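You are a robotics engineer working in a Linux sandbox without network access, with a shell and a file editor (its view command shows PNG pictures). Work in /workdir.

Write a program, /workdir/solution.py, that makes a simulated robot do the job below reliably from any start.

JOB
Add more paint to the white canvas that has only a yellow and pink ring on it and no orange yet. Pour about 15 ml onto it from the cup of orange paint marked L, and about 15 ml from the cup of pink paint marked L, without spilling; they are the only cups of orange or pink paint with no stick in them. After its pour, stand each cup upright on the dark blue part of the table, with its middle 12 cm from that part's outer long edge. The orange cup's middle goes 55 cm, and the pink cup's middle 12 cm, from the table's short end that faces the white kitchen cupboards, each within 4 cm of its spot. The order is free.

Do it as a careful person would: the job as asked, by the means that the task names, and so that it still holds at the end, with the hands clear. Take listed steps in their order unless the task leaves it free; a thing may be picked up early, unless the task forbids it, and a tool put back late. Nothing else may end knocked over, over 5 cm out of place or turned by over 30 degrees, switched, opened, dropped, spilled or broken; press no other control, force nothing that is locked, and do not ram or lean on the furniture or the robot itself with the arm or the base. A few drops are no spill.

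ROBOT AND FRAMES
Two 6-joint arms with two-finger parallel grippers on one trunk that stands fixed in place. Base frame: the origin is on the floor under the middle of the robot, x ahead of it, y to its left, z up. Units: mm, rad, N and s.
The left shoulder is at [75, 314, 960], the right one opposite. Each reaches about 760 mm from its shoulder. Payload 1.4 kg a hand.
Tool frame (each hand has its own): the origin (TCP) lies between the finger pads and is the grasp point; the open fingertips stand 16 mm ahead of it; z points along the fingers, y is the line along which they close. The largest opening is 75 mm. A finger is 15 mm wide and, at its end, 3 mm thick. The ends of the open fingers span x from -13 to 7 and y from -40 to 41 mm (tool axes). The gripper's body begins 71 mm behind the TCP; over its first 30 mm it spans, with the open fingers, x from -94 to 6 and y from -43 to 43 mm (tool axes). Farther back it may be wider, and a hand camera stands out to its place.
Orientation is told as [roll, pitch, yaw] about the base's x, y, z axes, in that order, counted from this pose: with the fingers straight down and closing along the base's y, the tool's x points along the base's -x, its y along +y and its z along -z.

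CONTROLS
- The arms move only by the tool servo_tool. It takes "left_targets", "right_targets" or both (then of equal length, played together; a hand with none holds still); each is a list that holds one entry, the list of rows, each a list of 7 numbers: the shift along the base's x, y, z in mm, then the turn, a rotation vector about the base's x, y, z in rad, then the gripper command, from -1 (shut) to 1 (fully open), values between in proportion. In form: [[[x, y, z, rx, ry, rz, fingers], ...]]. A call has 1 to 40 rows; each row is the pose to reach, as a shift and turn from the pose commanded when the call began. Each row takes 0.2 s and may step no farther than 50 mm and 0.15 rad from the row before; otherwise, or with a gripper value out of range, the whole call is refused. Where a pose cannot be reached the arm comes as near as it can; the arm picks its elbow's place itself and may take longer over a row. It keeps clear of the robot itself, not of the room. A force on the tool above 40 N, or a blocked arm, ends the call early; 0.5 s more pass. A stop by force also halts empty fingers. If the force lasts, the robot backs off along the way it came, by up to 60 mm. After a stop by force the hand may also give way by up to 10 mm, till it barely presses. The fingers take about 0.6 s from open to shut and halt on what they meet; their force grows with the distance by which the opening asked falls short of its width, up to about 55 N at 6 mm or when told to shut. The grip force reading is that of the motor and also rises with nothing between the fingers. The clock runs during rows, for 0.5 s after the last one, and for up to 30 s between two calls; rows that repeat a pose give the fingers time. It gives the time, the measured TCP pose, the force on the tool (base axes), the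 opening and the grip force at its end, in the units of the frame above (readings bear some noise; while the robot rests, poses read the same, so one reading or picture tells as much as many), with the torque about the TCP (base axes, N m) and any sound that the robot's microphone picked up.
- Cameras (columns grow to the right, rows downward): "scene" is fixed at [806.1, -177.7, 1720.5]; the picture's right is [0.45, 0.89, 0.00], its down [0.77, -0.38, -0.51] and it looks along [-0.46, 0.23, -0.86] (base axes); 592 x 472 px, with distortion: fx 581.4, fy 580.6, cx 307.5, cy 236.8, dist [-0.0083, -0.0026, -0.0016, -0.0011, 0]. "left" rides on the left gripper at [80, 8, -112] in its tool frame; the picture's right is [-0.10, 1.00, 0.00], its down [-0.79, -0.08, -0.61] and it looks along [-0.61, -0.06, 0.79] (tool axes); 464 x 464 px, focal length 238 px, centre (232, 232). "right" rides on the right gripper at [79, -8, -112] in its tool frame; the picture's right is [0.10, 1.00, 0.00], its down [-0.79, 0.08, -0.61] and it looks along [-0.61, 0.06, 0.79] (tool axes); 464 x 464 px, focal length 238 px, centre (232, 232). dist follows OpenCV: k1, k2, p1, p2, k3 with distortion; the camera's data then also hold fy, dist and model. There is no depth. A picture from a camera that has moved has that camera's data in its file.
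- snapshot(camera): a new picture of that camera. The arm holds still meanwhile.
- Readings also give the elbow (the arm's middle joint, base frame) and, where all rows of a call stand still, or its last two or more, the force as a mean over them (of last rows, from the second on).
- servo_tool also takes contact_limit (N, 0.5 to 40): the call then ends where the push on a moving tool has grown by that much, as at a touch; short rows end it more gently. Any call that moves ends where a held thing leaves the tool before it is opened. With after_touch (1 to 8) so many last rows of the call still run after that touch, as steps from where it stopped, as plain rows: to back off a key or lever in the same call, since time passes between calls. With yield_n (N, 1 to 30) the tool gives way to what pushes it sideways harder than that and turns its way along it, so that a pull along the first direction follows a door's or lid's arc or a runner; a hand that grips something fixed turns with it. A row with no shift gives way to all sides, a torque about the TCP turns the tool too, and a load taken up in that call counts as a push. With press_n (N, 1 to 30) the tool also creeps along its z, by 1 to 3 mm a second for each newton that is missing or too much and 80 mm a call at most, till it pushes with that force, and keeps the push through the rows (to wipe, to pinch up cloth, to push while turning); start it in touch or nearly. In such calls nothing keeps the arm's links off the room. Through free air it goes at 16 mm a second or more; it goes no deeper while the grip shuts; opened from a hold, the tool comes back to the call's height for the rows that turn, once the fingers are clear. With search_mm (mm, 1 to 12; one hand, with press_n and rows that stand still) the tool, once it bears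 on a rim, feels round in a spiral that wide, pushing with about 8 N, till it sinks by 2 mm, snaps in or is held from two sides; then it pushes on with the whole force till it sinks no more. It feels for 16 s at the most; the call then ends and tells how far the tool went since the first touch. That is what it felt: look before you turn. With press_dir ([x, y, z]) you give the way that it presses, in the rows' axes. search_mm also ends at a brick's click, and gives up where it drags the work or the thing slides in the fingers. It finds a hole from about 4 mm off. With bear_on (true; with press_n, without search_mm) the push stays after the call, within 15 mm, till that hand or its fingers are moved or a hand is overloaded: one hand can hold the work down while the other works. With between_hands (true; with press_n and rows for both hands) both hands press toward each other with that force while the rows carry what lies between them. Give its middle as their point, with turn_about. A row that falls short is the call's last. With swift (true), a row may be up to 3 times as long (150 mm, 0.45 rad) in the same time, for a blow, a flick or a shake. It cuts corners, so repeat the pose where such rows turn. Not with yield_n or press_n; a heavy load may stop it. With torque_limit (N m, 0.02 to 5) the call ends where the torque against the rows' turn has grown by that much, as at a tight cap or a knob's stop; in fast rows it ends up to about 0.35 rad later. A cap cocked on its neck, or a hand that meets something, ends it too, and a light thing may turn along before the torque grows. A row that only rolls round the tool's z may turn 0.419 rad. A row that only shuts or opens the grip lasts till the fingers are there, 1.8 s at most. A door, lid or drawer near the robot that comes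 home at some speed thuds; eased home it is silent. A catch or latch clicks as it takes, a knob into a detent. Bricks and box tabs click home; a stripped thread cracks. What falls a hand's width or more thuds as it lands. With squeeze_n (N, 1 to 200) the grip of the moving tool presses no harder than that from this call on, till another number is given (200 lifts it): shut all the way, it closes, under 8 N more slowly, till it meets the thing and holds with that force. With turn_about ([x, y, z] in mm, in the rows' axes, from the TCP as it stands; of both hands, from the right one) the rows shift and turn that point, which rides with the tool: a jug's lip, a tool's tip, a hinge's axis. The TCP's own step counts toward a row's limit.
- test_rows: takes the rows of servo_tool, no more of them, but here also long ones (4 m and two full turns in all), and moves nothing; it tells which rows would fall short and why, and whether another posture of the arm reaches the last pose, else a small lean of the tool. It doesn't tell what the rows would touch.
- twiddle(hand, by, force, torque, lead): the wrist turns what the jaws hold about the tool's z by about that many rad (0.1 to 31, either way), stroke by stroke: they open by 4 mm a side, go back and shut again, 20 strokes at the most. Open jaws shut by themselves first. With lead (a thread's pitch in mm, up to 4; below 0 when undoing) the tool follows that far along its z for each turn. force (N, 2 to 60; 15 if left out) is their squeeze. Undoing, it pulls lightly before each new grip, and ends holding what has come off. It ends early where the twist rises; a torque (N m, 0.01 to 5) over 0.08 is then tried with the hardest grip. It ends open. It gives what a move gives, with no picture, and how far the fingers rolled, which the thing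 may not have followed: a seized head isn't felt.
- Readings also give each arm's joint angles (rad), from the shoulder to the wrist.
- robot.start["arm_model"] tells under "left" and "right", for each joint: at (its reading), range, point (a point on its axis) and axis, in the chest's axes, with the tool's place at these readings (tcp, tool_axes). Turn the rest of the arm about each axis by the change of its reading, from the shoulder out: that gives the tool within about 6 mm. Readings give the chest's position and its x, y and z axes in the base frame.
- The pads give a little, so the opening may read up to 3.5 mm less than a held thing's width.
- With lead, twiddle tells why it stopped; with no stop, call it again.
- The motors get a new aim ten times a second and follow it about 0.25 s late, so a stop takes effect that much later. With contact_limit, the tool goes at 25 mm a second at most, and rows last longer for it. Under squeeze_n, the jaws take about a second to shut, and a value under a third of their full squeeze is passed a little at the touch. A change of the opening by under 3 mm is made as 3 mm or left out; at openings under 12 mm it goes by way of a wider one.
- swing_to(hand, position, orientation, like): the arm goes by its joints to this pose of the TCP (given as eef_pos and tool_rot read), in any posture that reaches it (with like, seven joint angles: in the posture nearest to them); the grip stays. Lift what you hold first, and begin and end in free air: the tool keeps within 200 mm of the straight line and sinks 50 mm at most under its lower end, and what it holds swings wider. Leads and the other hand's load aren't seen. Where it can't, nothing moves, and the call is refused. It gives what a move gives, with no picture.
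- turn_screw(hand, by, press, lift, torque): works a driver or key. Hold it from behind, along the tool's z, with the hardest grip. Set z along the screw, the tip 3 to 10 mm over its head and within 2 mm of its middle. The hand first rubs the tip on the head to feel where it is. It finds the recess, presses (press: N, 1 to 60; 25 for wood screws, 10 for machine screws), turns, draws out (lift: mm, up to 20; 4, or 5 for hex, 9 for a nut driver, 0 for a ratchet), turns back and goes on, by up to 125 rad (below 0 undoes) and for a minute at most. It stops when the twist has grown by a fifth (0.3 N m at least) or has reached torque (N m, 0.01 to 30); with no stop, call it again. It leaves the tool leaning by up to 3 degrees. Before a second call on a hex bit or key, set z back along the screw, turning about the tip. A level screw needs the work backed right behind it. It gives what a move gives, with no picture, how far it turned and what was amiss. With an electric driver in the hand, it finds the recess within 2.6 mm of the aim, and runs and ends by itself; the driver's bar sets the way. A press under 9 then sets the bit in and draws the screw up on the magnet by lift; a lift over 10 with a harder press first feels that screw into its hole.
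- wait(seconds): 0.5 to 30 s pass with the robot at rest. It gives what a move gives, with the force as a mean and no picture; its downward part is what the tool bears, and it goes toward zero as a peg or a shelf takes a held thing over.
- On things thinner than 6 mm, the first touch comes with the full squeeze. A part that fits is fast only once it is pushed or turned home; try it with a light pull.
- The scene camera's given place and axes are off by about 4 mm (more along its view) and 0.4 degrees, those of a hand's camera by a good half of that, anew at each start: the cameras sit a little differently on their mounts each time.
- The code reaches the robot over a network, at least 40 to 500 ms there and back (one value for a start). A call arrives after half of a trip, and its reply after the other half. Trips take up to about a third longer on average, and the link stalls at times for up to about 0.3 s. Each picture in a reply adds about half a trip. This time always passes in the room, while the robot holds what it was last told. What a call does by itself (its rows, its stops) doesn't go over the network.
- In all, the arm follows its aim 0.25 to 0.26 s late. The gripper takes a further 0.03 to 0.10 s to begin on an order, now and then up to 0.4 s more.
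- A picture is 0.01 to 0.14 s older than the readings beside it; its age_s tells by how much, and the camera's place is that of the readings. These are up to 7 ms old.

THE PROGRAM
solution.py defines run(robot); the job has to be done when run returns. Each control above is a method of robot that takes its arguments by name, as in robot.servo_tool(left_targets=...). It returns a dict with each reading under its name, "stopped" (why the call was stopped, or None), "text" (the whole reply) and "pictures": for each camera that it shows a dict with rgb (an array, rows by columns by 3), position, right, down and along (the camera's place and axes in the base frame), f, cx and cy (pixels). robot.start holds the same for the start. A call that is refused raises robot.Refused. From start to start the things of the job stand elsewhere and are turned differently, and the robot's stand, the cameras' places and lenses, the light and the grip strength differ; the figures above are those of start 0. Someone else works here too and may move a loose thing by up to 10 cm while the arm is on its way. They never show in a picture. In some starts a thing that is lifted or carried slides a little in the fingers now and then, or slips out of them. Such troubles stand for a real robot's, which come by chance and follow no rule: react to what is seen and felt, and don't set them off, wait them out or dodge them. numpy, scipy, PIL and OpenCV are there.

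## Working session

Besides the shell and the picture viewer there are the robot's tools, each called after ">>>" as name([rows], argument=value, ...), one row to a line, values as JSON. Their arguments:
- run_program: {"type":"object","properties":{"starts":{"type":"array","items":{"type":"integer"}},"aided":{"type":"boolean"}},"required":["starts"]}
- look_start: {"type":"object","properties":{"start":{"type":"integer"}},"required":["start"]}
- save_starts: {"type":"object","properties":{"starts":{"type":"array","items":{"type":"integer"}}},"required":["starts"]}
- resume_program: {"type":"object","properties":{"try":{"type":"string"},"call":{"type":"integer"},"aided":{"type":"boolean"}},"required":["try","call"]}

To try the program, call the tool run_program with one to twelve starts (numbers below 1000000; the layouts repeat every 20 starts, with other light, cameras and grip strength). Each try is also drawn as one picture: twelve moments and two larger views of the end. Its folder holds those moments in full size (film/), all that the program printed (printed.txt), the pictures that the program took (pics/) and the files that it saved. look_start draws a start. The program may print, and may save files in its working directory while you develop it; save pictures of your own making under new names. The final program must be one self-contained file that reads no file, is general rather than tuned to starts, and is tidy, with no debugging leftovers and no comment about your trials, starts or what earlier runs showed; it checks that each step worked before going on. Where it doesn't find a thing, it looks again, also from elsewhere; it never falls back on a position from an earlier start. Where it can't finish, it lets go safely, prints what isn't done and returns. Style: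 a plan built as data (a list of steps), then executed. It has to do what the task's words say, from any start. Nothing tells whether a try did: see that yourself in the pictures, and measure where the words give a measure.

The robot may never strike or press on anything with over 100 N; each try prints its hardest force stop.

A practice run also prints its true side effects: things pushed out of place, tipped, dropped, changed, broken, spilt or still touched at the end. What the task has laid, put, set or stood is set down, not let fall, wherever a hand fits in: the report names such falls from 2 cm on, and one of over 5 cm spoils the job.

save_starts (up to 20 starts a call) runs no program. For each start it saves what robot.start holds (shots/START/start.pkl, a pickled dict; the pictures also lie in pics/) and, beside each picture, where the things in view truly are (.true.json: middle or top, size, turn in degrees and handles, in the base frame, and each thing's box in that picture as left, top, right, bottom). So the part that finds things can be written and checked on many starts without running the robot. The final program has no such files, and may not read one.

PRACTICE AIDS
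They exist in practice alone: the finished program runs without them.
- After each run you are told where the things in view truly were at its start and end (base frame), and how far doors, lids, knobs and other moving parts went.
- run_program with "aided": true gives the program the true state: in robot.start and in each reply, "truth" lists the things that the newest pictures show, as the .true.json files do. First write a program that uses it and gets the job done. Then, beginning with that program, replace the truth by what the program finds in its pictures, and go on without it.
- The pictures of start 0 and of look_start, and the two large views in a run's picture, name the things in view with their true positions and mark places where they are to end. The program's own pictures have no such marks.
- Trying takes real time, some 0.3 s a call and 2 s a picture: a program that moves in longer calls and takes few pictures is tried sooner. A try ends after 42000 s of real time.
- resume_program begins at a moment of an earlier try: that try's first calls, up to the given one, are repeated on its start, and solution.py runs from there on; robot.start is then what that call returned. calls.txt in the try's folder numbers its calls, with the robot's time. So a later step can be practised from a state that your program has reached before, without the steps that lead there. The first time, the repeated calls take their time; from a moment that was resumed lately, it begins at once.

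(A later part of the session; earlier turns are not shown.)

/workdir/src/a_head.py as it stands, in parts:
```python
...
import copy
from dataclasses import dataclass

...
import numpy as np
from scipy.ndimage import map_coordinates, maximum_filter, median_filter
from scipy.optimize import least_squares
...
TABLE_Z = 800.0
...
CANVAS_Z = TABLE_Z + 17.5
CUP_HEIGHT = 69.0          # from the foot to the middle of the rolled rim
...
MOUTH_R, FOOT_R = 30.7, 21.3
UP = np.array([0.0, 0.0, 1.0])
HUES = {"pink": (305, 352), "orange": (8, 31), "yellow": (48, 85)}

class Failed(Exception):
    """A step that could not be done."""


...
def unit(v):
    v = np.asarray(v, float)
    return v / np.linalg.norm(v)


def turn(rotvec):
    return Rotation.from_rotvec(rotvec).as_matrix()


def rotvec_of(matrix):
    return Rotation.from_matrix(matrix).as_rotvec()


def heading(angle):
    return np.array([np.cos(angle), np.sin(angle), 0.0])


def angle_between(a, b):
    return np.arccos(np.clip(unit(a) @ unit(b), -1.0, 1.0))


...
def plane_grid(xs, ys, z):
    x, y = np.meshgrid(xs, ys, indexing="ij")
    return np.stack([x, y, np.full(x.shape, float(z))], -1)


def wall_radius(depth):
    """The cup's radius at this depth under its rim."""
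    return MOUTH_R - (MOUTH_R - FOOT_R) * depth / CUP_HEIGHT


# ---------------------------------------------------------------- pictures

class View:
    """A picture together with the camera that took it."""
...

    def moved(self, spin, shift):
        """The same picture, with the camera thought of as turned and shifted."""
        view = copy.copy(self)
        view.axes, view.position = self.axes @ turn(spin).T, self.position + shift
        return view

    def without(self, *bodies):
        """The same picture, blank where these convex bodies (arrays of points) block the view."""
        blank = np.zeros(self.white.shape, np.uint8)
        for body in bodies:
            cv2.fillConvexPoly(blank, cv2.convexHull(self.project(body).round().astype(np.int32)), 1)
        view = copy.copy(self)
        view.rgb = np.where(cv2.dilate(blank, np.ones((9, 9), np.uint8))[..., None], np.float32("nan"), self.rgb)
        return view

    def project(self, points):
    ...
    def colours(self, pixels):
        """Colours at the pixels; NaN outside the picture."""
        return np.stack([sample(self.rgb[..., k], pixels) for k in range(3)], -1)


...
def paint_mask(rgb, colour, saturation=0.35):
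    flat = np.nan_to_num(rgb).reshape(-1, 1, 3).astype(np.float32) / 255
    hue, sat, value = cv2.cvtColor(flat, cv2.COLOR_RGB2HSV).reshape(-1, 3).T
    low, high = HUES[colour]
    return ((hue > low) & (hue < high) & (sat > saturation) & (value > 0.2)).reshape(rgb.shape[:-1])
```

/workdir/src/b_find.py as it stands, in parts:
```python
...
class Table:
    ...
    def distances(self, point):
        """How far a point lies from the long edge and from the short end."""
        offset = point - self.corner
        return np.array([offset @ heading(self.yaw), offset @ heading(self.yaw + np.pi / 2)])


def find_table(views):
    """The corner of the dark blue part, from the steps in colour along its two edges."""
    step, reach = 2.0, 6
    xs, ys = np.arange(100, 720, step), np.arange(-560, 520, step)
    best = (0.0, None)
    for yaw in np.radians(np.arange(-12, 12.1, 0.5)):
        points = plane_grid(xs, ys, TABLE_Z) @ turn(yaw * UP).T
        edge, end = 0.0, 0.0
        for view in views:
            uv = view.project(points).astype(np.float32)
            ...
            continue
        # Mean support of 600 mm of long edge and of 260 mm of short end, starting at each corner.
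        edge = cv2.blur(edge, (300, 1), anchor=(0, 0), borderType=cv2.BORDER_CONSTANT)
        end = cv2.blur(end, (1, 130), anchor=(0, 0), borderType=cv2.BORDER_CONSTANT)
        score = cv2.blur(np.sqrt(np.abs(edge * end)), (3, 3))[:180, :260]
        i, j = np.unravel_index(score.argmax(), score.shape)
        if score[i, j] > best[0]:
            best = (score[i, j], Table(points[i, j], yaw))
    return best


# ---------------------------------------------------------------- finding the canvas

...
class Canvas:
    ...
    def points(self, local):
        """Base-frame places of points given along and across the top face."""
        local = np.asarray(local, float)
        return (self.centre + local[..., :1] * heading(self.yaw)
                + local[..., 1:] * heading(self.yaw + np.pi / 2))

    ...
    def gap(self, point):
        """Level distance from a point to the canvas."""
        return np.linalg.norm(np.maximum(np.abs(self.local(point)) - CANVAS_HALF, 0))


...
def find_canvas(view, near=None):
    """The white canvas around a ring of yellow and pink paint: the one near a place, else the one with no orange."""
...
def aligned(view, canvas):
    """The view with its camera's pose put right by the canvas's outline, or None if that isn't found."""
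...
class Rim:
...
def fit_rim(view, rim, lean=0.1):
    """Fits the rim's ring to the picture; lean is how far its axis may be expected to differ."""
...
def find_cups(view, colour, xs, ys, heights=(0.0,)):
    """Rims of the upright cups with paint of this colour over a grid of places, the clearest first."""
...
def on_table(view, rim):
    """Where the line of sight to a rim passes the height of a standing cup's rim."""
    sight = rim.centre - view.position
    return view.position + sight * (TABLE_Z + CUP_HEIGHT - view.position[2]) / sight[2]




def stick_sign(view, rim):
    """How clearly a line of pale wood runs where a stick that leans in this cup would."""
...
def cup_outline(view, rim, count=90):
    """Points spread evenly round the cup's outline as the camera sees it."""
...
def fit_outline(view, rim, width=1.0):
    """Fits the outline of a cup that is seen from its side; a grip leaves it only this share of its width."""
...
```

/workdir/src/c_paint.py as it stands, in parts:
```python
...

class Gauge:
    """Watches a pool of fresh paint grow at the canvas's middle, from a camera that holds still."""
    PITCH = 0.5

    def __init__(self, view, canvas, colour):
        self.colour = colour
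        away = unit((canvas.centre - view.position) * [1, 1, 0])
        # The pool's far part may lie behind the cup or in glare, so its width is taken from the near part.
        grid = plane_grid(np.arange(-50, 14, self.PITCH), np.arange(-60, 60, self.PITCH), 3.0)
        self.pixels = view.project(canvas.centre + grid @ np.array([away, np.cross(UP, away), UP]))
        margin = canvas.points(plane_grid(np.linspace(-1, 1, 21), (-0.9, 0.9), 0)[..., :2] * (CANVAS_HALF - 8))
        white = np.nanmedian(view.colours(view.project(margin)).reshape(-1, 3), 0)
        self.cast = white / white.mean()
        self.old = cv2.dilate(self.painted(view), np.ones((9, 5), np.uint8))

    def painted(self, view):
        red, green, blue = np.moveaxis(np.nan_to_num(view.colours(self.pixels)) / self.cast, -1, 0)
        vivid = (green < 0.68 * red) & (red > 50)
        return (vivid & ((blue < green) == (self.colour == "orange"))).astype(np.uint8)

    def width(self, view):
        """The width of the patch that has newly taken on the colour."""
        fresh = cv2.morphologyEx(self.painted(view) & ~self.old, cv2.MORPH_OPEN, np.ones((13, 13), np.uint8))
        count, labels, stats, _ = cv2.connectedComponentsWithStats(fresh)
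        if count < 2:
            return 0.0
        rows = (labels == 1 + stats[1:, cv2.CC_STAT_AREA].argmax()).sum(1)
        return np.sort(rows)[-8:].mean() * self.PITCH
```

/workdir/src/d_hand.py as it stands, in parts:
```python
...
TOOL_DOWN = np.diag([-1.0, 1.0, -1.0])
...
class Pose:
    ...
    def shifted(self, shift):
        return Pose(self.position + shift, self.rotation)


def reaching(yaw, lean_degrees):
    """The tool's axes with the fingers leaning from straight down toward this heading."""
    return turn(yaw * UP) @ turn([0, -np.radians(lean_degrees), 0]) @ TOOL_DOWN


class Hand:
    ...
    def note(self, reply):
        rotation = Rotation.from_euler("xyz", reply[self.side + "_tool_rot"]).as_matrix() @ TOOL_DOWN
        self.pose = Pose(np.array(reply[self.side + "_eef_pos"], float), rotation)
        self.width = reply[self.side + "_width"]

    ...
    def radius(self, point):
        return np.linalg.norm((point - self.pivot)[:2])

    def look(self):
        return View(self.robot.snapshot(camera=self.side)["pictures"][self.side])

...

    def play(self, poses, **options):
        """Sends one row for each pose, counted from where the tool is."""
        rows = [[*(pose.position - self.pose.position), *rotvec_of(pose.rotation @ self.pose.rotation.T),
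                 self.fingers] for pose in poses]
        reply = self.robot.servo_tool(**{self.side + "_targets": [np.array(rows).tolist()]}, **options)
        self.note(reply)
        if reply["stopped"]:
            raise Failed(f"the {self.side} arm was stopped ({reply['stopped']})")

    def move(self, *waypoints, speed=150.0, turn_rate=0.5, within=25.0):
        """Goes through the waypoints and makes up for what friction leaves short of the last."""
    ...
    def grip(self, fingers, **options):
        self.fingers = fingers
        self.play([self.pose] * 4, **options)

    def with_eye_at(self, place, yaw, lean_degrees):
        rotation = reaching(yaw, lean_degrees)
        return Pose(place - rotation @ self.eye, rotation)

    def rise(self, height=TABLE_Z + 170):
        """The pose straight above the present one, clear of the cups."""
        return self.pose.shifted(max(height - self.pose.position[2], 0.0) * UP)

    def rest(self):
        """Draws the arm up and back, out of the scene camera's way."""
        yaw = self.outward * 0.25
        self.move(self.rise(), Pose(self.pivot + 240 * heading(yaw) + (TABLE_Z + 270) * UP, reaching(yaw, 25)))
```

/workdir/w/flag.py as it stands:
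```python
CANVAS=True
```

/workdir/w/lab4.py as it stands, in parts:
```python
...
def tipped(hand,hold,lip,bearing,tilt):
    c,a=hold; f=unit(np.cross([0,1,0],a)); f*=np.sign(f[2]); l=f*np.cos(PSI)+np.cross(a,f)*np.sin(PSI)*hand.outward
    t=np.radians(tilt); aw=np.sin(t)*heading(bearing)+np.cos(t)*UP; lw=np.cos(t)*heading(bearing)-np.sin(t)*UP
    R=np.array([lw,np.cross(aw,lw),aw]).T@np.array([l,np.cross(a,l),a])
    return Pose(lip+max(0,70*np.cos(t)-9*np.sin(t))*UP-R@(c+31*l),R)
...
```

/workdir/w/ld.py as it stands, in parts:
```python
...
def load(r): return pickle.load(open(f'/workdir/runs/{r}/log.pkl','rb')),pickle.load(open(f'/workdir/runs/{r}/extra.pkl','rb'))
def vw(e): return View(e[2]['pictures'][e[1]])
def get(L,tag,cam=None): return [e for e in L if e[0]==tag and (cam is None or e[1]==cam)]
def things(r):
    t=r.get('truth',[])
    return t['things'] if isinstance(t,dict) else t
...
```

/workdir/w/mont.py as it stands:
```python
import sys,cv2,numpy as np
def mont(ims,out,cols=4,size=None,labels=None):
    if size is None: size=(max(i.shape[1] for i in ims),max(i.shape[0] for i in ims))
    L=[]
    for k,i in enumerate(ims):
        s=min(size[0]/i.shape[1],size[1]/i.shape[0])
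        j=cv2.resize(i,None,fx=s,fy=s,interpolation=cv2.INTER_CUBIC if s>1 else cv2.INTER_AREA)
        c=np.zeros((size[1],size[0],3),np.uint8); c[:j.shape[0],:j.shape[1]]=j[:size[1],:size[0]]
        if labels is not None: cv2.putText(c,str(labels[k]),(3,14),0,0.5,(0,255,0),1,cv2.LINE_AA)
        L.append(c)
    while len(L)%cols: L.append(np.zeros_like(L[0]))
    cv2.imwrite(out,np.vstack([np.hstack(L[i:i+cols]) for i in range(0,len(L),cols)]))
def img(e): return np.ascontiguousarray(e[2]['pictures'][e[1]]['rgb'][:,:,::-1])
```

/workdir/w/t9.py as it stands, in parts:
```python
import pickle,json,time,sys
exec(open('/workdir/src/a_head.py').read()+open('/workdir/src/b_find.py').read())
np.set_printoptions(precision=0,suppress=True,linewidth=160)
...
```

View /workdir/w/d.png

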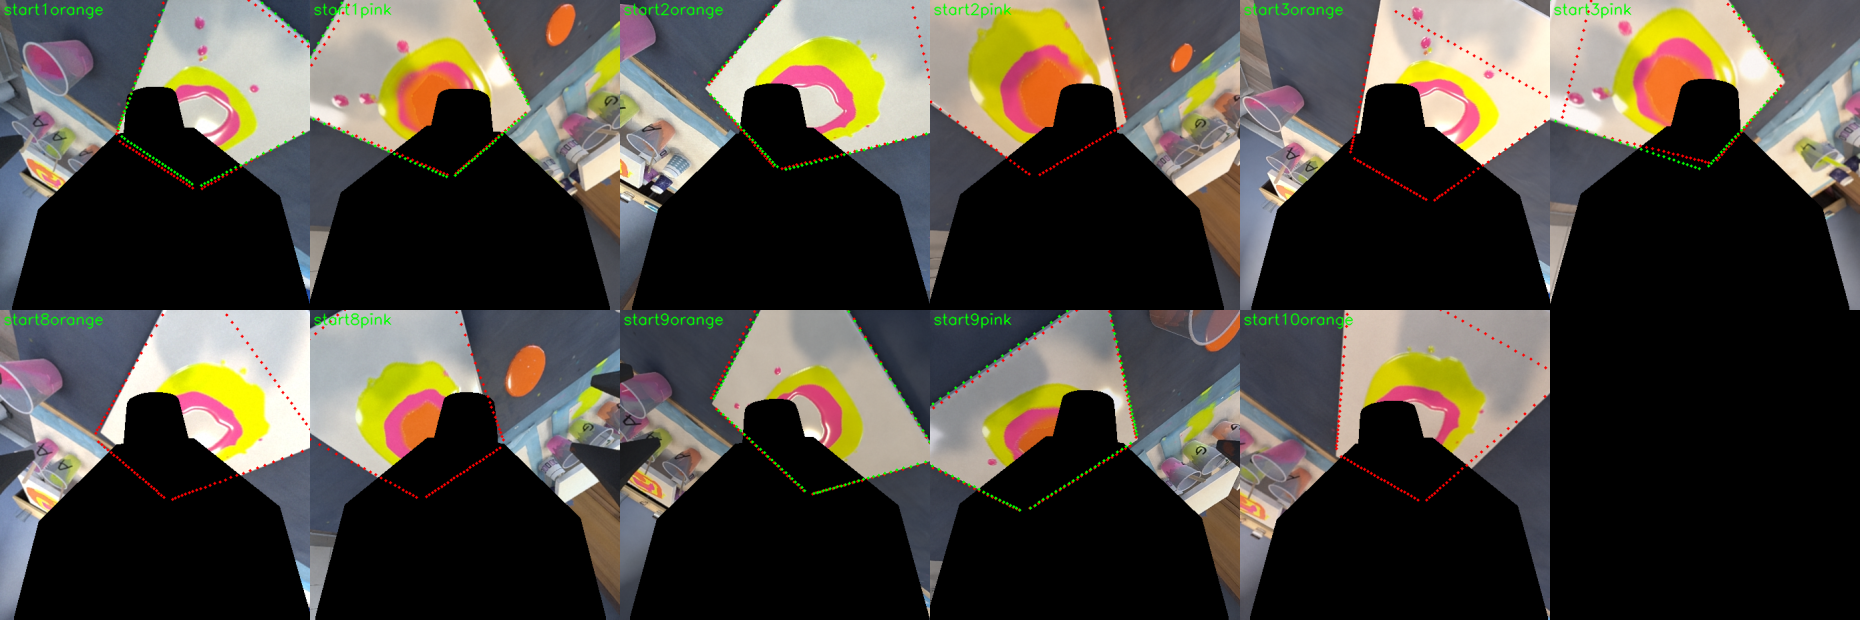

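```bash
cd /workdir/w; cat > t30.py <<'E'
from ld import *
def posef(rd,side): return Pose(np.array(rd[side+'_eef_pos']),Rotation.from_euler('xyz',rd[side+'_tool_rot']).as_matrix()@TOOL_DOWN)
def near(r,p):
    c=[t for t in things(r) if t['name']=='paint cup' and 'centre' in t]
    return min(c,key=lambda t:np.linalg.norm(np.array(t['centre'])-p))
def paint_chart(view, middle, half):
    """For a square of the canvas's plane: masks of where each colour of paint lies, and of where it is bare."""
    steps = np.arange(-half, half + 1, 2.0)
    rgb = view.colours(view.project(plane_grid(middle[0] + steps, middle[1] + steps, CANVAS_Z + 3)))
    masks = [paint_mask(rgb, colour, 0.4) for colour in HUES]
    bare = (rgb.min(-1) > 0.7 * rgb.max(-1)) & (rgb[..., 0] > 100)
    return np.array(masks + [bare], np.float32)
def match_chart(view, chart, near):
    """Where the middle of the charted paint lies in this view, or None."""
    seen = paint_chart(view, near, chart.shape[1] - 1 + 130)
    paint = chart[:-1].sum(0)
    kernels = [2 * mask - chart.sum(0) for mask in chart[:-1]] + [-0.5*paint]
    score = sum(cv2.matchTemplate(layer, kernel, cv2.TM_CCORR) for layer, kernel in zip(seen, kernels))
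    i, j = np.unravel_index(score.argmax(), score.shape)
    return near + [2.0 * i - 130, 2.0 * j - 130, 0], score.max()/paint.sum()
for r in ['009_start1','009_start2','009_start3','011_start8','011_start9','011_start10']:
    L,(X,M)=load(r); C0=Canvas(*X['C'])
    for col,hs,o in (('orange','left','right'),('pink','right','left')):
        if col+' hold' not in X: continue
        s=f'{r[4:]} {col}'
        chart=paint_chart(vw(get(L,'survey' if col=='orange' else 'orange rest')[0]),C0.centre,100)
        for tag in ('ready','end'):
            e=get(L,col+' '+tag,hs)[0]; W=vw(e); P=posef(e[3],hs); hold=X[col+' hold']
            rim=fit_outline(W,Rim(P.position+P.rotation@hold[0],P.rotation@hold[1]),0.88); t=near(e[2],rim.centre)
            ct=[q for q in things(e[2]) if 'canvas' in q['name']][0]
            c,sc=match_chart(W.without(cup_outline(W,rim)),chart,C0.centre)
            tr=np.array(t['centre'])-ct['centre']-[0,0,9]; m=rim.centre-34*rim.axis
            s+=f" | {tag} {sc:.2f} err {m-c-tr} (scene only {m-C0.centre-tr})"
        print(s)
E
python t30.py
```

```text
start1 orange | ready 0.45 err [13.   0.6 -8.1] (scene only [13.   6.6 -8.1]) | end -0.03 err [-118.7 -126.8   -1.4] (scene only [11.3  3.2 -1.4])
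start1 pink | ready 0.58 err [ 6.  -0.1 -3.8] (scene only [ 8.  -0.1 -3.8]) | end 0.09 err [16.7 17.  -2.8] (scene only [ 4.7  3.  -2.8])
start2 orange | ready 0.62 err [-1.7  3.4  4.5] (scene only [-5.7 -4.6  4.5]) | end 0.21 err [-1.3  0.7  7.4] (scene only [-9.3  0.7  7.4])
start2 pink | ready 0.69 err [ 3.  -3.  -2.2] (scene only [-3.   3.  -2.2]) | end 0.34 err [ 2.3 -1.6 -0.6] (scene only [-3.7  4.4 -0.6])
start3 orange | ready 0.35 err [5.  8.6 3. ] (scene only [1.  4.6 3. ]) | end 0.07 err [6.5 4.5 7.9] (scene only [2.5 6.5 7.9])
start3 pink | ready 0.61 err [-3.7  1.5  8.4] (scene only [-3.7 11.5  8.4]) | end 0.10 err [-0.2  7.4  2. ] (scene only [-8.2  9.4  2. ])
start8 orange | ready 0.47 err [9.5 3.2 2.6] (scene only [-8.5 -6.8  2.6]) | end 0.36 err [ 6.9 -0.8  6.5] (scene only [-9.1 -4.8  6.5])
start8 pink | ready 0.60 err [ 9.7  0.1 -6.1] (scene only [-0.3 -5.9 -6.1]) | end 0.22 err [ 9.5  2.4 -6.2] (scene only [-0.5 -1.6 -6.2])
start9 orange | ready 0.48 err [ 5.7  1.2 -5.5] (scene only [ 7.7 -6.8 -5.5]) | end 0.31 err [ 6.1 -0.1 -4.7] (scene only [ 4.1 -8.1 -4.7])
start9 pink | ready 0.38 err [ 2.5  1.5 -5.6] (scene only [ 6.5 -4.5 -5.6]) | end 0.16 err [ 2.2  2.5 -6.9] (scene only [ 4.2 -1.5 -6.9])
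start10 orange | ready 0.47 err [-4.3  4.6  7.3] (scene only [ -8.3 -27.4   7.3]) | end 0.26 err [-1.2  1.8  4.6] (scene only [-11.2 -24.2   4.6])
```

```bash
cd /workdir; python - <<'E'
s=open('src/c_paint.py').read()
s=s.replace('''class Gauge:''','''def paint_chart(view, middle, half):
    """For a square of the canvas's plane: masks of where each colour of paint lies, and of where it is bare."""
    steps = np.arange(-half, half + 1, 2.0)
    rgb = view.colours(view.project(plane_grid(middle[0] + steps, middle[1] + steps, CANVAS_Z + 3)))
    bare = (rgb.min(-1) > 0.7 * rgb.max(-1)) & (rgb[..., 0] > 100)
    return np.array([paint_mask(rgb, colour, 0.4) for colour in HUES] + [bare], np.float32)


def match_chart(view, chart, near, reach=130):
    """Where this view shows the middle of the charted paint, or None."""
    seen = paint_chart(view, near, chart.shape[1] - 1 + reach)
    paint = chart[:-1].sum(0)
    kernels = [2 * mask - chart.sum(0) for mask in chart[:-1]] + [-0.5 * paint]
    score = sum(cv2.matchTemplate(layer, kernel, cv2.TM_CCORR) for layer, kernel in zip(seen, kernels))
    i, j = np.unravel_index(score.argmax(), score.shape)
    return near + [2.0 * i - reach, 2.0 * j - reach, 0] if score.max() > 0.15 * paint.sum() else None


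class Gauge:''')
s+='''
    def volume(self, view):
        """Millilitres in the pool; true only while it is small enough to spread freely."""
        return POOL_DEPTH[self.colour] * np.pi / 4 * self.width(view) ** 2 / 1000
'''
open('src/c_paint.py','w').write(s)
s=open('src/a_head.py').read()
s=s.replace('''def without(self, *bodies):
        """The same picture, blank where these convex bodies (arrays of points) block the view."""
        blank = np.zeros(self.white.shape, np.uint8)
        for body in bodies:
            cv2.fillConvexPoly(blank, cv2.convexHull(self.project(body).round().astype(np.int32)), 1)
''','''def without(self, outline):
        """The same picture, blank inside a convex outline of points."""
        blank = np.zeros(self.white.shape, np.uint8)
        cv2.fillConvexPoly(blank, self.project(outline).round().astype(np.int32), 1)
''')
s=s.replace('''

class Failed''','''
DOSE = 15.0
POOL_DEPTH = {"orange": 3.1, "pink": 4.7}      # the first paint spreads on bare canvas, the second sinks into it
GAUGED = {"orange": 8.0, "pink": 8.0}          # so much is gauged by the pool's width, the rest by the tilt
FLOW = 1.55                # ml that leave a running cup for each further degree of tilt
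POUR_HEIGHT = 55.0         # of the lip over the canvas
SQUEEZE = 8.0              # N; the cups are thin


class Failed''',1)
s=s.replace('from scipy.ndimage import map_coordinates, maximum_filter, median_filter','from scipy.ndimage import map_coordinates, maximum_filter')
s=s.replace('from dataclasses import dataclass','from dataclasses import dataclass, field\nfrom typing import Callable')
s=s.replace('''def wall_radius(depth):
    """The cup's radius at this depth under its rim."""
    return MOUTH_R - (MOUTH_R - FOOT_R) * depth / CUP_HEIGHT


''','''def level_distance(a, b):
    return np.linalg.norm((a - b)[:2])


''')
open('src/a_head.py','w').write(s)

s=open('src/d_hand.py').read()
s=s.replace("return np.linalg.norm((point - self.pivot)[:2])","return level_distance(point, self.pivot)")
a=s.index('    def play'); b=s.index('    def move')
s=s[:a]+'''    def targets(self, poses):
        """One row for each pose, counted from where the tool is."""
        rows = [[*(pose.position - self.pose.position), *rotvec_of(pose.rotation @ self.pose.rotation.T),
                 self.fingers] for pose in poses]
        return {self.side + "_targets": [np.array(rows).tolist()]}

    def reaches(self, *poses):
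        return f"{self.side} hand would fall short" not in self.robot.test_rows(**self.targets(poses))

    def play(self, poses, **options):
        """Runs through the poses; says whether a touch that was asked for ended it."""
        reply = self.robot.servo_tool(**self.targets(poses), **options)
        self.note(reply)
        if reply["stopped"] and "contact_limit" not in options:
            raise Failed(f"the {self.side} arm was stopped ({reply['stopped']})")
        return bool(reply["stopped"])

'''+s[b:]
s=s.rstrip()+'''

    def let_go(self):
        """Opens the fingers and draws them back from what stands between them."""
        self.grip(1.0)
        ahead = self.pose.rotation[:, 2] * [1, 1, 0]
        self.move(self.pose.shifted(5 * UP - 45 * ahead), speed=50)


@dataclass
class Spout:
    """The poses of a hand that tip its cup about the lip, with the lip over an aim."""
    hand: Hand
    hold: Rim              # the cup's rim in the tool's frame
    aim: np.ndarray
    swing: float           # of the cup's mouth, outward from the arm's bearing
    SKEW = np.radians(30)  # of the lip, round the rim from the point straight ahead of the fingers

    def bearing(self, degrees):
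        swing = np.interp(degrees, (0, 50), (self.SKEW, self.swing))
        return self.hand.bearing(self.aim) + self.hand.outward * swing

    def pose(self, degrees):
        axis, tilt, way = self.hold.axis, np.radians(degrees), heading(self.bearing(degrees))
        lip = turn(self.hand.outward * self.SKEW * axis) @ unit(np.cross(axis, np.cross([0, 0, 1], axis)))
        new_axis, new_lip = np.sin(tilt) * way + np.cos(tilt) * UP, np.cos(tilt) * way - np.sin(tilt) * UP
        rotation = (np.array([new_lip, np.cross(new_axis, new_lip), new_axis]).T
                    @ np.array([lip, np.cross(axis, lip), axis]))
        over_foot = max(CUP_HEIGHT * np.cos(tilt) - (MOUTH_R - FOOT_R) * np.sin(tilt), 0.0)
        place = self.aim + 4 * heading(self.bearing(90)) + (POUR_HEIGHT + over_foot) * UP
        return Pose(place - rotation @ (self.hold.centre + MOUTH_R * lip), rotation)

    def poses(self, *tilts):
        return [self.pose(degrees) for degrees in tilts]
'''
open('src/d_hand.py','w').write(s)
s=open('src/b_find.py').read()
s=s.replace("    return best\n\n\n# ---------------------------------------------------------------- finding the canvas","    return best[1] if best[0] > 0.4 else None\n\n\n# ---------------------------------------------------------------- finding the canvas")
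s=s.replace('"""The corner of the dark blue part, from the steps in colour along its two edges."""','"""The corner of the dark blue part, from the steps in colour along its two edges, or None."""')
open('src/b_find.py','w').write(s)
E
cat > src/e_job.py <<'E'


# ---------------------------------------------------------------- the job

@dataclass
class Cup:
    colour: str
    spot: tuple                    # its distances from the table's long edge and short end
    hand: Hand = None
    stood: np.ndarray = None       # its rim's middle where it last stood
    hold: Rim = None               # its rim in the tool's frame, while it is held
    poured: float = 0.0
    trim: np.ndarray = field(default_factory=lambda: np.zeros(3))      # added to the spot to make up for a miss
    ruled_out: list = field(default_factory=list)                      # places where it was sought in vain

    def rim(self):
        pose = self.hand.pose
        return Rim(pose.position + pose.rotation @ self.hold.centre, pose.rotation @ self.hold.axis)

    def held_at(self, rim):
        pose = self.hand.pose
        self.hold = Rim(pose.rotation.T @ (rim.centre - pose.position), pose.rotation.T @ rim.axis)


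class Job:
    def __init__(self, robot):
        self.robot = robot
        self.hands = [Hand(robot, side) for side in ("left", "right")]
        self.cups = {colour: Cup(colour, spot) for colour, spot in SPOTS.items()}
        self.table = self.canvas = self.chart = None

    # ---- looking

    def free_hands(self):
        busy = [cup.hand for cup in self.cups.values() if cup.hold]
        return [hand for hand in self.hands if hand not in busy]

    def withdraw(self):
        for hand in self.free_hands():
            hand.rest()

    def outlooks(self):
        """Views of the table, as many as are asked for: the scene camera's, then the free hands'."""
        self.withdraw()
        yield View(self.robot.snapshot(camera="scene")["pictures"]["scene"])
        for hand in self.free_hands():
            for yaw, lean in ((0.0, 12), (-0.4 * hand.outward, 28)):
                hand.move(hand.rise(), hand.with_eye_at(hand.pivot + [130, 0, TABLE_Z + 350], yaw, lean))
                yield hand.look()
            hand.rest()

    def note_canvas(self, view):
        canvas = find_canvas(view, self.canvas and self.canvas.centre)
        if canvas:
            self.canvas, self.chart = canvas, paint_chart(view, canvas.centre, 100)

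    def survey(self):
        views = []
        for view in self.outlooks():
            views.append(view)
            self.table = self.table or find_table(views)
            if not self.canvas:
                self.note_canvas(view)
            if self.table and self.canvas:
                return
        raise Failed("the canvas isn't seen" if self.table else "the table's corner isn't seen")

    def locate(self, cup):
        """The rim of the cup of this colour that has no stick, as the hand that is to take it sees it."""
        def unlikeness(place):
            if cup.stood is not None:
                return level_distance(place, cup.stood)
            return self.table.distances(place)[0] + 1000 * (self.canvas.gap(place) < 15)

        for count, view in enumerate(self.outlooks()):
            if count == 0:
                self.note_canvas(view)
            rims = find_cups(view, cup.colour, np.arange(200, 800, 2.0), np.arange(-480, 600, 2.0))
            places = sorted((on_table(view, rim) for rim in rims), key=unlikeness)
            for place in places:
                if all(level_distance(place, other) > 30 for other in cup.ruled_out):
                    spot = self.table.place(*cup.spot)
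                    cup.hand = min(self.hands, key=lambda hand: max(hand.radius(place), hand.radius(spot)))
                    rim = self.inspect(cup, place, [other for other in places if other is not place])
                    if rim:
                        return rim
                    cup.ruled_out.append(place)
                    raise Failed(f"no {cup.colour} cup without a stick stands where one was seen")
        cup.ruled_out.clear()
        raise Failed(f"no {cup.colour} cup without a stick is seen")

    def inspect(self, cup, place, others=()):
        """Looks closely, from several sides if need be, for the cup at or near a place; others are not it."""
        hand, swings = cup.hand, [0.0, -0.45, 0.45]
        for _ in range(5):
            yaw = hand.bearing(place) + swings[0]
            poses = (hand.with_eye_at(place - 120 * heading(yaw) + 138 * UP, yaw, lean) for lean in (30, 38, 46))
            pose = next(filter(hand.reaches, poses), None)
            rims = []
            if pose:
                hand.move(hand.rise(), pose)
                view, steps = hand.look(), np.arange(-130, 131, 2.0)
                rims = find_cups(view, cup.colour, place[0] + steps, place[1] + steps, (-10, 0, 10, 20))
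                rims = [fit_rim(view, rim, 0.2) for rim in rims
                        if all(level_distance(rim.centre, other) > 40 for other in others)]
                rims = [rim for rim in rims if stick_sign(view, rim) < 0.05]
            if rims:
                rim = min(rims, key=lambda rim: level_distance(rim.centre, place))
                if level_distance(rim.centre, place) < 30:
                    return rim
                place = rim.centre
            elif len(swings) > 1:
                swings.pop(0)
            else:
                break
        return None

    def check_hold(self, cup):
        """Measures anew how the cup sits in the fingers, and gives the view that shows it."""
        if cup.hand.width < 35:
            raise Failed(f"the {cup.colour} cup isn't in the fingers")
        view = cup.hand.look()
        rim = fit_outline(view, cup.rim(), 0.88)
        if rim.support > 0.65:
            cup.held_at(rim)
        return view

    # ---- picking up

    def pick_up(self, cup):
        if cup.hold:
            return
        rim = self.locate(cup)
        hand, yaw = cup.hand, cup.hand.bearing(rim.centre)

        def beside(back, up, lean):
            upright = turn(np.cross(UP, rim.axis))
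            return Pose(rim.centre + upright @ (up * UP - back * heading(yaw)), upright @ reaching(yaw, lean))

        lean = next((lean for lean in (50, 58) if hand.reaches(beside(4, 45, lean), beside(0, -21, lean))), None)
        if lean is None:
            raise Failed(f"the {cup.colour} cup is out of reach")
        hand.move(beside(25, 45, lean), beside(35, 10, lean), beside(35, -21, lean), speed=70, within=4)
        rim = fit_outline(hand.look(), rim)
        if rim.support < 0.62:
            raise Failed(f"the {cup.colour} cup no longer stands before the fingers")
        hand.move(beside(30, -21, lean), beside(4, -21, lean), speed=50, within=3)
        hand.grip(-1.0, squeeze_n=SQUEEZE)
        cup.stood = rim.centre
        cup.held_at(rim)
        self.check_hold(cup)
        cup.stood = cup.rim().centre
        hand.move(hand.pose.shifted(55 * UP), speed=60)
        self.check_hold(cup)

    # ---- pouring

    def pour(self, cup):
        if cup.poured:
            raise Failed(f"the pour broke off after about {cup.poured:.0f} ml")
        self.pick_up(cup)
        hand, helper = cup.hand, self.free_hands()[0]
        spouts = (Spout(hand, cup.hold, self.canvas.centre, swing) for swing in np.radians((97, 112, 82)))
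        spout = next((spout for spout in spouts if hand.reaches(*spout.poses(0, 25, 50, 70, 86))), None)
        if spout is None:
            raise Failed("the canvas is out of reach")
        try:
            hand.move(hand.rise(spout.pose(0).position[2] - 10), *spout.poses(0, 10, 20, 30, 40, 50),
                      speed=100, turn_rate=0.35)
            self.take_aim(cup, spout)
            gauge = self.set_watch(helper, cup, spout)
            self.meter(helper, cup, spout, gauge)
        finally:
            self.tip_back(cup, spout)
        helper.rest()

    def take_aim(self, cup, spout):
        """Brings the lip over the middle of the paint as the pouring hand's own camera sees it."""
        for _ in range(4):
            view = self.check_hold(cup)
            middle = match_chart(view.without(cup_outline(view, cup.rim())), self.chart, spout.aim)
            if middle is None:
                raise Failed("the ring isn't seen under the cup")
            change = level_distance(middle, spout.aim)
            spout.aim, spout.hold = middle, cup.hold
            cup.hand.move(spout.pose(50), speed=60, within=5)
            if change < 12:
                return
        raise Failed("the cup doesn't settle over the ring")

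    def set_watch(self, helper, cup, spout):
        """Places the other hand's camera where it sees under the cup, and gives a gauge for its pictures."""
        for swing in np.radians((48, 38, 58, 28)):
            yaw = spout.bearing(90) + cup.hand.outward * swing
            pose = helper.with_eye_at(spout.aim - 275 * heading(yaw) + 185 * UP, yaw, 34)
            if not helper.reaches(pose):
                continue
            helper.move(helper.rise(), pose)
            self.take_aim(cup, spout)
            cup.hand.move(*spout.poses(55, 60), turn_rate=0.15)
            view = helper.look()
            canvas = find_canvas(view, spout.aim)
            view = canvas and aligned(view, canvas)
            if view:
                if level_distance(canvas.centre, self.canvas.centre) > 50:
                    self.canvas = canvas
                return Gauge(view, canvas, cup.colour)
            cup.hand.move(spout.pose(50))
        raise Failed("the other hand gets no view of the canvas")

    def meter(self, helper, cup, spout, gauge):
        """Tips by degrees till the pool's width shows a known amount, then on by the angle that the rest takes."""
        def tip(degrees):
            cup.hand.play(spout.poses(degrees) * 12)
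            return gauge.volume(helper.look())

        tilt = 60.0
        while cup.poured < GAUGED[cup.colour]:
            if tilt > (90 if cup.poured else 84):
                cup.poured = max(cup.poured, 1.0)
                raise Failed("too little paint is seen to arrive")
            tilt += 1
            seen = tip(tilt)
            if seen and not cup.poured:
                tip(tilt)          # paint that the lip has held back comes in a rush
                seen = tip(tilt)
            cup.poured = seen
        gauged, further = cup.poured, max(DOSE - cup.poured, 0.0) / FLOW
        for degrees in np.linspace(0, further, round(further) + 1)[1:]:
            tip(tilt + degrees)
            cup.poured = gauged + FLOW * degrees
        print(f"Poured about {cup.poured:.0f} ml of {cup.colour} paint.")

    def tip_back(self, cup, spout):
        """Ends the flow, lets the lip drip off over the canvas and brings the cup upright."""
        tilt = np.degrees(angle_between(cup.rim().axis, UP))
        if tilt > 47:
            cup.hand.move(*spout.poses(max(tilt - 12, 45), 45))
            cup.hand.wait(3)
        cup.hand.move(*spout.poses(*[degrees for degrees in (30, 20, 10) if degrees < tilt], 0), speed=100)

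    # ---- setting down

    def free_spot(self, cup):
        """The cup's spot, or a place close to it if the canvas has come too near."""
        steps = np.arange(-20, 21, 4.0)
        shifts = plane_grid(steps, steps, 0).reshape(-1, 3)
        spot = self.table.place(*cup.spot) + cup.trim
        spot = spot + min(shifts, key=lambda shift: np.linalg.norm(shift) - 3 * min(self.canvas.gap(spot + shift), 40))
        if self.canvas.gap(spot) < 28:
            raise Failed(f"the canvas covers the {cup.colour} cup's spot")
        return spot

    def stand(self, cup):
        self.pick_up(cup)
        self.set_down(cup, self.free_spot(cup))

    def set_down(self, cup, place):
        hand, goal = cup.hand, np.array([place[0], place[1], cup.stood[2]])

        def over(height):
            rotation = turn((hand.bearing(goal) - np.arctan2(*hand.pose.rotation[1::-1, 2])) * UP) @ hand.pose.rotation
            rotation = turn(np.cross(rotation @ cup.hold.axis, UP)) @ rotation
            return Pose(goal + height * UP - rotation @ cup.hold.centre, rotation)

        hand.move(hand.rise(over(60).position[2]), over(60), over(35), speed=100)
        self.check_hold(cup)
        hand.move(over(14), speed=40, within=4)
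        hand.play([over(height) for height in range(12, -7, -2)], contact_limit=4)
        self.check_hold(cup)
        if cup.rim().centre[2] > goal[2] + 8:
            hand.move(over(2), speed=25)
        cup.hold, cup.stood = None, goal
        hand.let_go()
        hand.rest()

    def miss(self, cup):
        """How far the standing cup is from its spot."""
        spot, steps = self.table.place(*cup.spot), np.arange(-130, 131, 2.0)
        view = next(self.outlooks())
        places = [on_table(view, rim) for rim in find_cups(view, cup.colour, spot[0] + steps, spot[1] + steps)]
        places = [place for place in places if self.canvas.gap(place) > 15]
        if not places:
            rim = self.inspect(cup, spot + CUP_HEIGHT * UP)
            if rim is None:
                raise Failed(f"the {cup.colour} cup isn't seen standing on its spot")
            places = [rim.centre - cup.trim]
        return (min(places, key=lambda place: level_distance(place, spot)) - spot) * [1, 1, 0]

    def confirm(self, cup):
        """Sees that the cup stands on its spot, and stands it anew if it is well off."""
        if cup.hold:
            self.stand(cup)
        miss = self.miss(cup)
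        if np.linalg.norm(miss) > 25:
            if np.linalg.norm(miss) < 60:
                cup.trim = cup.trim - miss
            self.stand(cup)
            miss = self.miss(cup)
        if np.linalg.norm(miss) > 36:
            raise Failed(f"the {cup.colour} cup stands {np.linalg.norm(miss):.0f} mm off its spot")
        print(f"The {cup.colour} cup stands {np.linalg.norm(miss):.0f} mm from its spot.")

    # ---- when a step fails

    def recover(self):
        """Forgets a cup that has left the fingers, and takes empty hands out of the way."""
        for hand in self.hands:
            hand.wait(0.5)
        for cup in self.cups.values():
            if cup.hold and cup.hand.width < 35:
                cup.hold = None
        for hand in self.free_hands():
            if hand.fingers < 1 or hand.pose.position[2] < TABLE_Z + 110:
                hand.let_go()
            hand.rest()

    def put_back(self, cup):
        """Stands a cup that is still held where it came from."""
        if cup.hold:
            self.set_down(cup, cup.stood)


# ---------------------------------------------------------------- the plan

@dataclass
class Step:
    title: str
    action: Callable
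    colour: str = None
    needs: "Step" = None           # an earlier step without which this one is left out


def make_plan():
    survey = Step("find the table and the canvas", Job.survey)
    plan, checks = [survey], []
    for colour in SPOTS:
        pick_up = Step(f"pick up the {colour} cup", Job.pick_up, colour, survey)
        stand = Step(f"stand the {colour} cup on its spot", Job.stand, colour, pick_up)
        plan += [pick_up,
                 Step(f"pour the {colour} paint", Job.pour, colour, pick_up),
                 stand,
                 Step(f"free the hand of the {colour} cup", Job.put_back, colour)]
        checks.append(Step(f"check the {colour} cup's place", Job.confirm, colour, stand))
    clearing = [Step(f"let go of the {colour} cup", Job.put_back, colour) for colour in SPOTS]
    return plan + checks + clearing + [Step("draw the hands clear", Job.withdraw)]


def attempt(job, step, tries=4):
    """Runs a step, recovering and trying again where it fails; says whether it was done."""
    arguments = [job.cups[step.colour]] if step.colour else []
    for count in range(tries + 1):
        try:
            if count:
                job.recover()
            if count < tries:
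                step.action(job, *arguments)
                return True
        except (Failed, job.robot.Refused, ValueError) as trouble:
            print(f"Trying to {step.title}: {trouble}")
    return False


def run(robot):
    job, undone = Job(robot), []
    for step in make_plan():
        if step.needs in undone or not attempt(job, step):
            undone.append(step)
    print("Not done: " + "; ".join(step.title for step in undone) + "." if undone else "The job is done.")
E
python - <<'E'
s=open('/workdir/src/a_head.py').read()
s=s.replace('DOSE = 15.0\n','SPOTS = {"orange": (120.0, 550.0), "pink": (120.0, 120.0)}     # from the long edge, from the short end\nDOSE = 15.0\n')
open('/workdir/src/a_head.py','w').write(s)
s=open('/workdir/src/d_hand.py').read()
s=s.replace('''        self.move(self.rise(), Pose(self.pivot + 240 * heading(yaw) + (TABLE_Z + 270) * UP, reaching(yaw, 25)))''','''        pose = Pose(self.pivot + 240 * heading(yaw) + (TABLE_Z + 270) * UP, reaching(yaw, 25))
        if np.linalg.norm(pose.position - self.pose.position) > 30:
            self.move(self.rise(), pose)''')
open('/workdir/src/d_hand.py','w').write(s)
E
cat > w/lab5.py <<'E'


# ======== lab
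import pickle,sys
np.set_printoptions(precision=1,suppress=True,linewidth=160)
class Spy:
    def __init__(s,r):
        s.r=r; s.start=r.start; s.Refused=r.Refused; s.last=r.start; s.log=[]; s.extra={}; s.moves=[]
    def tag(s):
        f=sys._getframe(); names=[]; col=''
        while f:
            if f.f_code.co_name in dir(Job)+['dump','levels'] and not f.f_code.co_name.startswith('__'): names.append(f.f_code.co_name)
            c=f.f_locals.get('cup')
            if isinstance(c,Cup): col=c.colour
            f=f.f_back
        return col+' '+'/'.join(names[::-1])
    def snapshot(s,camera):
        r=s.r.snapshot(camera=camera)
        s.log.append((s.tag(),camera,r,{k:v for k,v in s.last.items() if k not in('pictures','text','arm_model','truth')})); return r
    def _n(s,r):
        s.last=r; s.moves.append((s.tag(),{k:v for k,v in r.items() if k not in('pictures','truth')})); return r
    def servo_tool(s,**k): return s._n(s.r.servo_tool(**k))
    def wait(s,**k): return s._n(s.r.wait(**k))
    def test_rows(s,**k): return s.r.test_rows(**k)
    def save(s):
        pickle.dump(s.log,open('log.pkl','wb')); pickle.dump((s.extra,s.moves),open('extra.pkl','wb'))
def dump_spot(job,h,avoid):
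    T,C=job.table,job.canvas
    g=plane_grid(np.arange(250,650,10.),np.arange(100,520,10.)*h.outward,TABLE_Z).reshape(-1,3)
    def sc(p):
        d=T.distances(p); r=h.radius(p)
        return min(d[0]+10,270-d[0],d[1]+10,C.gap(p),*[np.linalg.norm((p-a)[:2])-40 for a in avoid],75)-0.03*abs(r-450)-0.02*abs(p[1])-100*(r>540 or r<300)
    return max(g,key=sc)
def dump(job,cup):
    h=cup.hand; S=job.robot; pp=dump_spot(job,h,[job.table.place(*cup.spot)]); S.extra[cup.colour+' pp']=pp
    sp=Spout(h,cup.hold,pp-8*UP,np.radians(95))
    h.move(sp.pose(0).shifted(30*UP),*sp.poses(0,10,20,30,40,50),speed=100,turn_rate=0.35)
    h.move(*sp.poses(60,70),turn_rate=0.2); h.move(*sp.poses(80,90,100,108),turn_rate=0.05); h.wait(25)
    h.move(*sp.poses(100,90,80,70,60,50),turn_rate=0.4); h.wait(2); h.move(*sp.poses(40,30,20,10,0),speed=100)
_run,_pour,_meter,_set=run,Job.pour,Job.meter,Job.set_down
def pour(job,cup):
    if MODE!='total': _pour(job,cup)
    if MODE!='clean': dump(job,cup)
def meter(job,helper,cup,spout,gauge):
    S=job.robot; W=[]; w0=gauge.width
    def width(v): W.append(w0(v)); return W[-1]
    gauge.width=width; S.extra[cup.colour+' gauge']=(gauge.pixels,gauge.cast,gauge.old,W,spout.aim,cup.hold.centre,cup.hold.axis); S.extra['C']=(job.canvas.centre,job.canvas.yaw)
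    _meter(job,helper,cup,spout,gauge); print([int(w) for w in W if w],len(W))
Job.pour,Job.meter=pour,meter
def run(robot):
    S=Spy(robot)
    try: _run(S)
    finally: S.save()
E
echo "MODE='rest'" > w/flag.py; w/build.sh w/lab5.py w/flag.py; python -c "import runpy; runpy.run_path('solution.py')"; cd w; python - <<'E'
from ld import *
PSI=np.radians(30)
exec(open('lab4.py').read().split('def cover')[0])
class H: 
    outward=1.0
    def bearing(s,p): return -0.5
for o in (1.,-1.):
    h=H(); h.outward=o; hold=(np.array([-20,0,-10.]),unit([-.77,0,-.64])); aim=np.array([400,0,817.])
    sp=Spout(h,Rim(*hold),aim,np.radians(97)); P=sp.pose(70); Q=tipped(h,hold,aim+4*heading(sp.bearing(90))+55*UP,sp.bearing(90),70); print(P.position-Q.position,np.abs(P.rotation-Q.rotation).max())
def posef(rd,side): return Pose(np.array(rd[side+'_eef_pos']),Rotation.from_euler('xyz',rd[side+'_tool_rot']).as_matrix()@TOOL_DOWN)
out=[]
for r in ['011_start8','011_start9','010_start4','010_start5','009_start1']:
    L,(X,M)=load(r)
    for col,hs in (('orange','left'),('pink','right')):
        W=vw(get(L,col+' low')[0]); c,a=X[col+' rim']
        out.append([round(float(fit_outline(W,Rim(c+d*W.axes[0],a)).support),2) for d in (0,-85,85)])
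print(out)
E
```

```text
[ 0.   0.1 -1. ] 1.1102230246251565e-16
[-0.1 -0.1 -1. ] 1.1102230246251565e-16
[[0.82, 0.41, 0.48], [0.79, 0.49, 0.4], [0.81, 0.43, 0.53], [0.85, 0.53, 0.48], [0.81, 0.43, 0.57], [0.84, 0.48, 0.41], [0.81, 0.39, 0.56], [0.9, 0.41, 0.39], [0.8, 0.45, 0.54], [0.83, 0.44, 0.39]]
```

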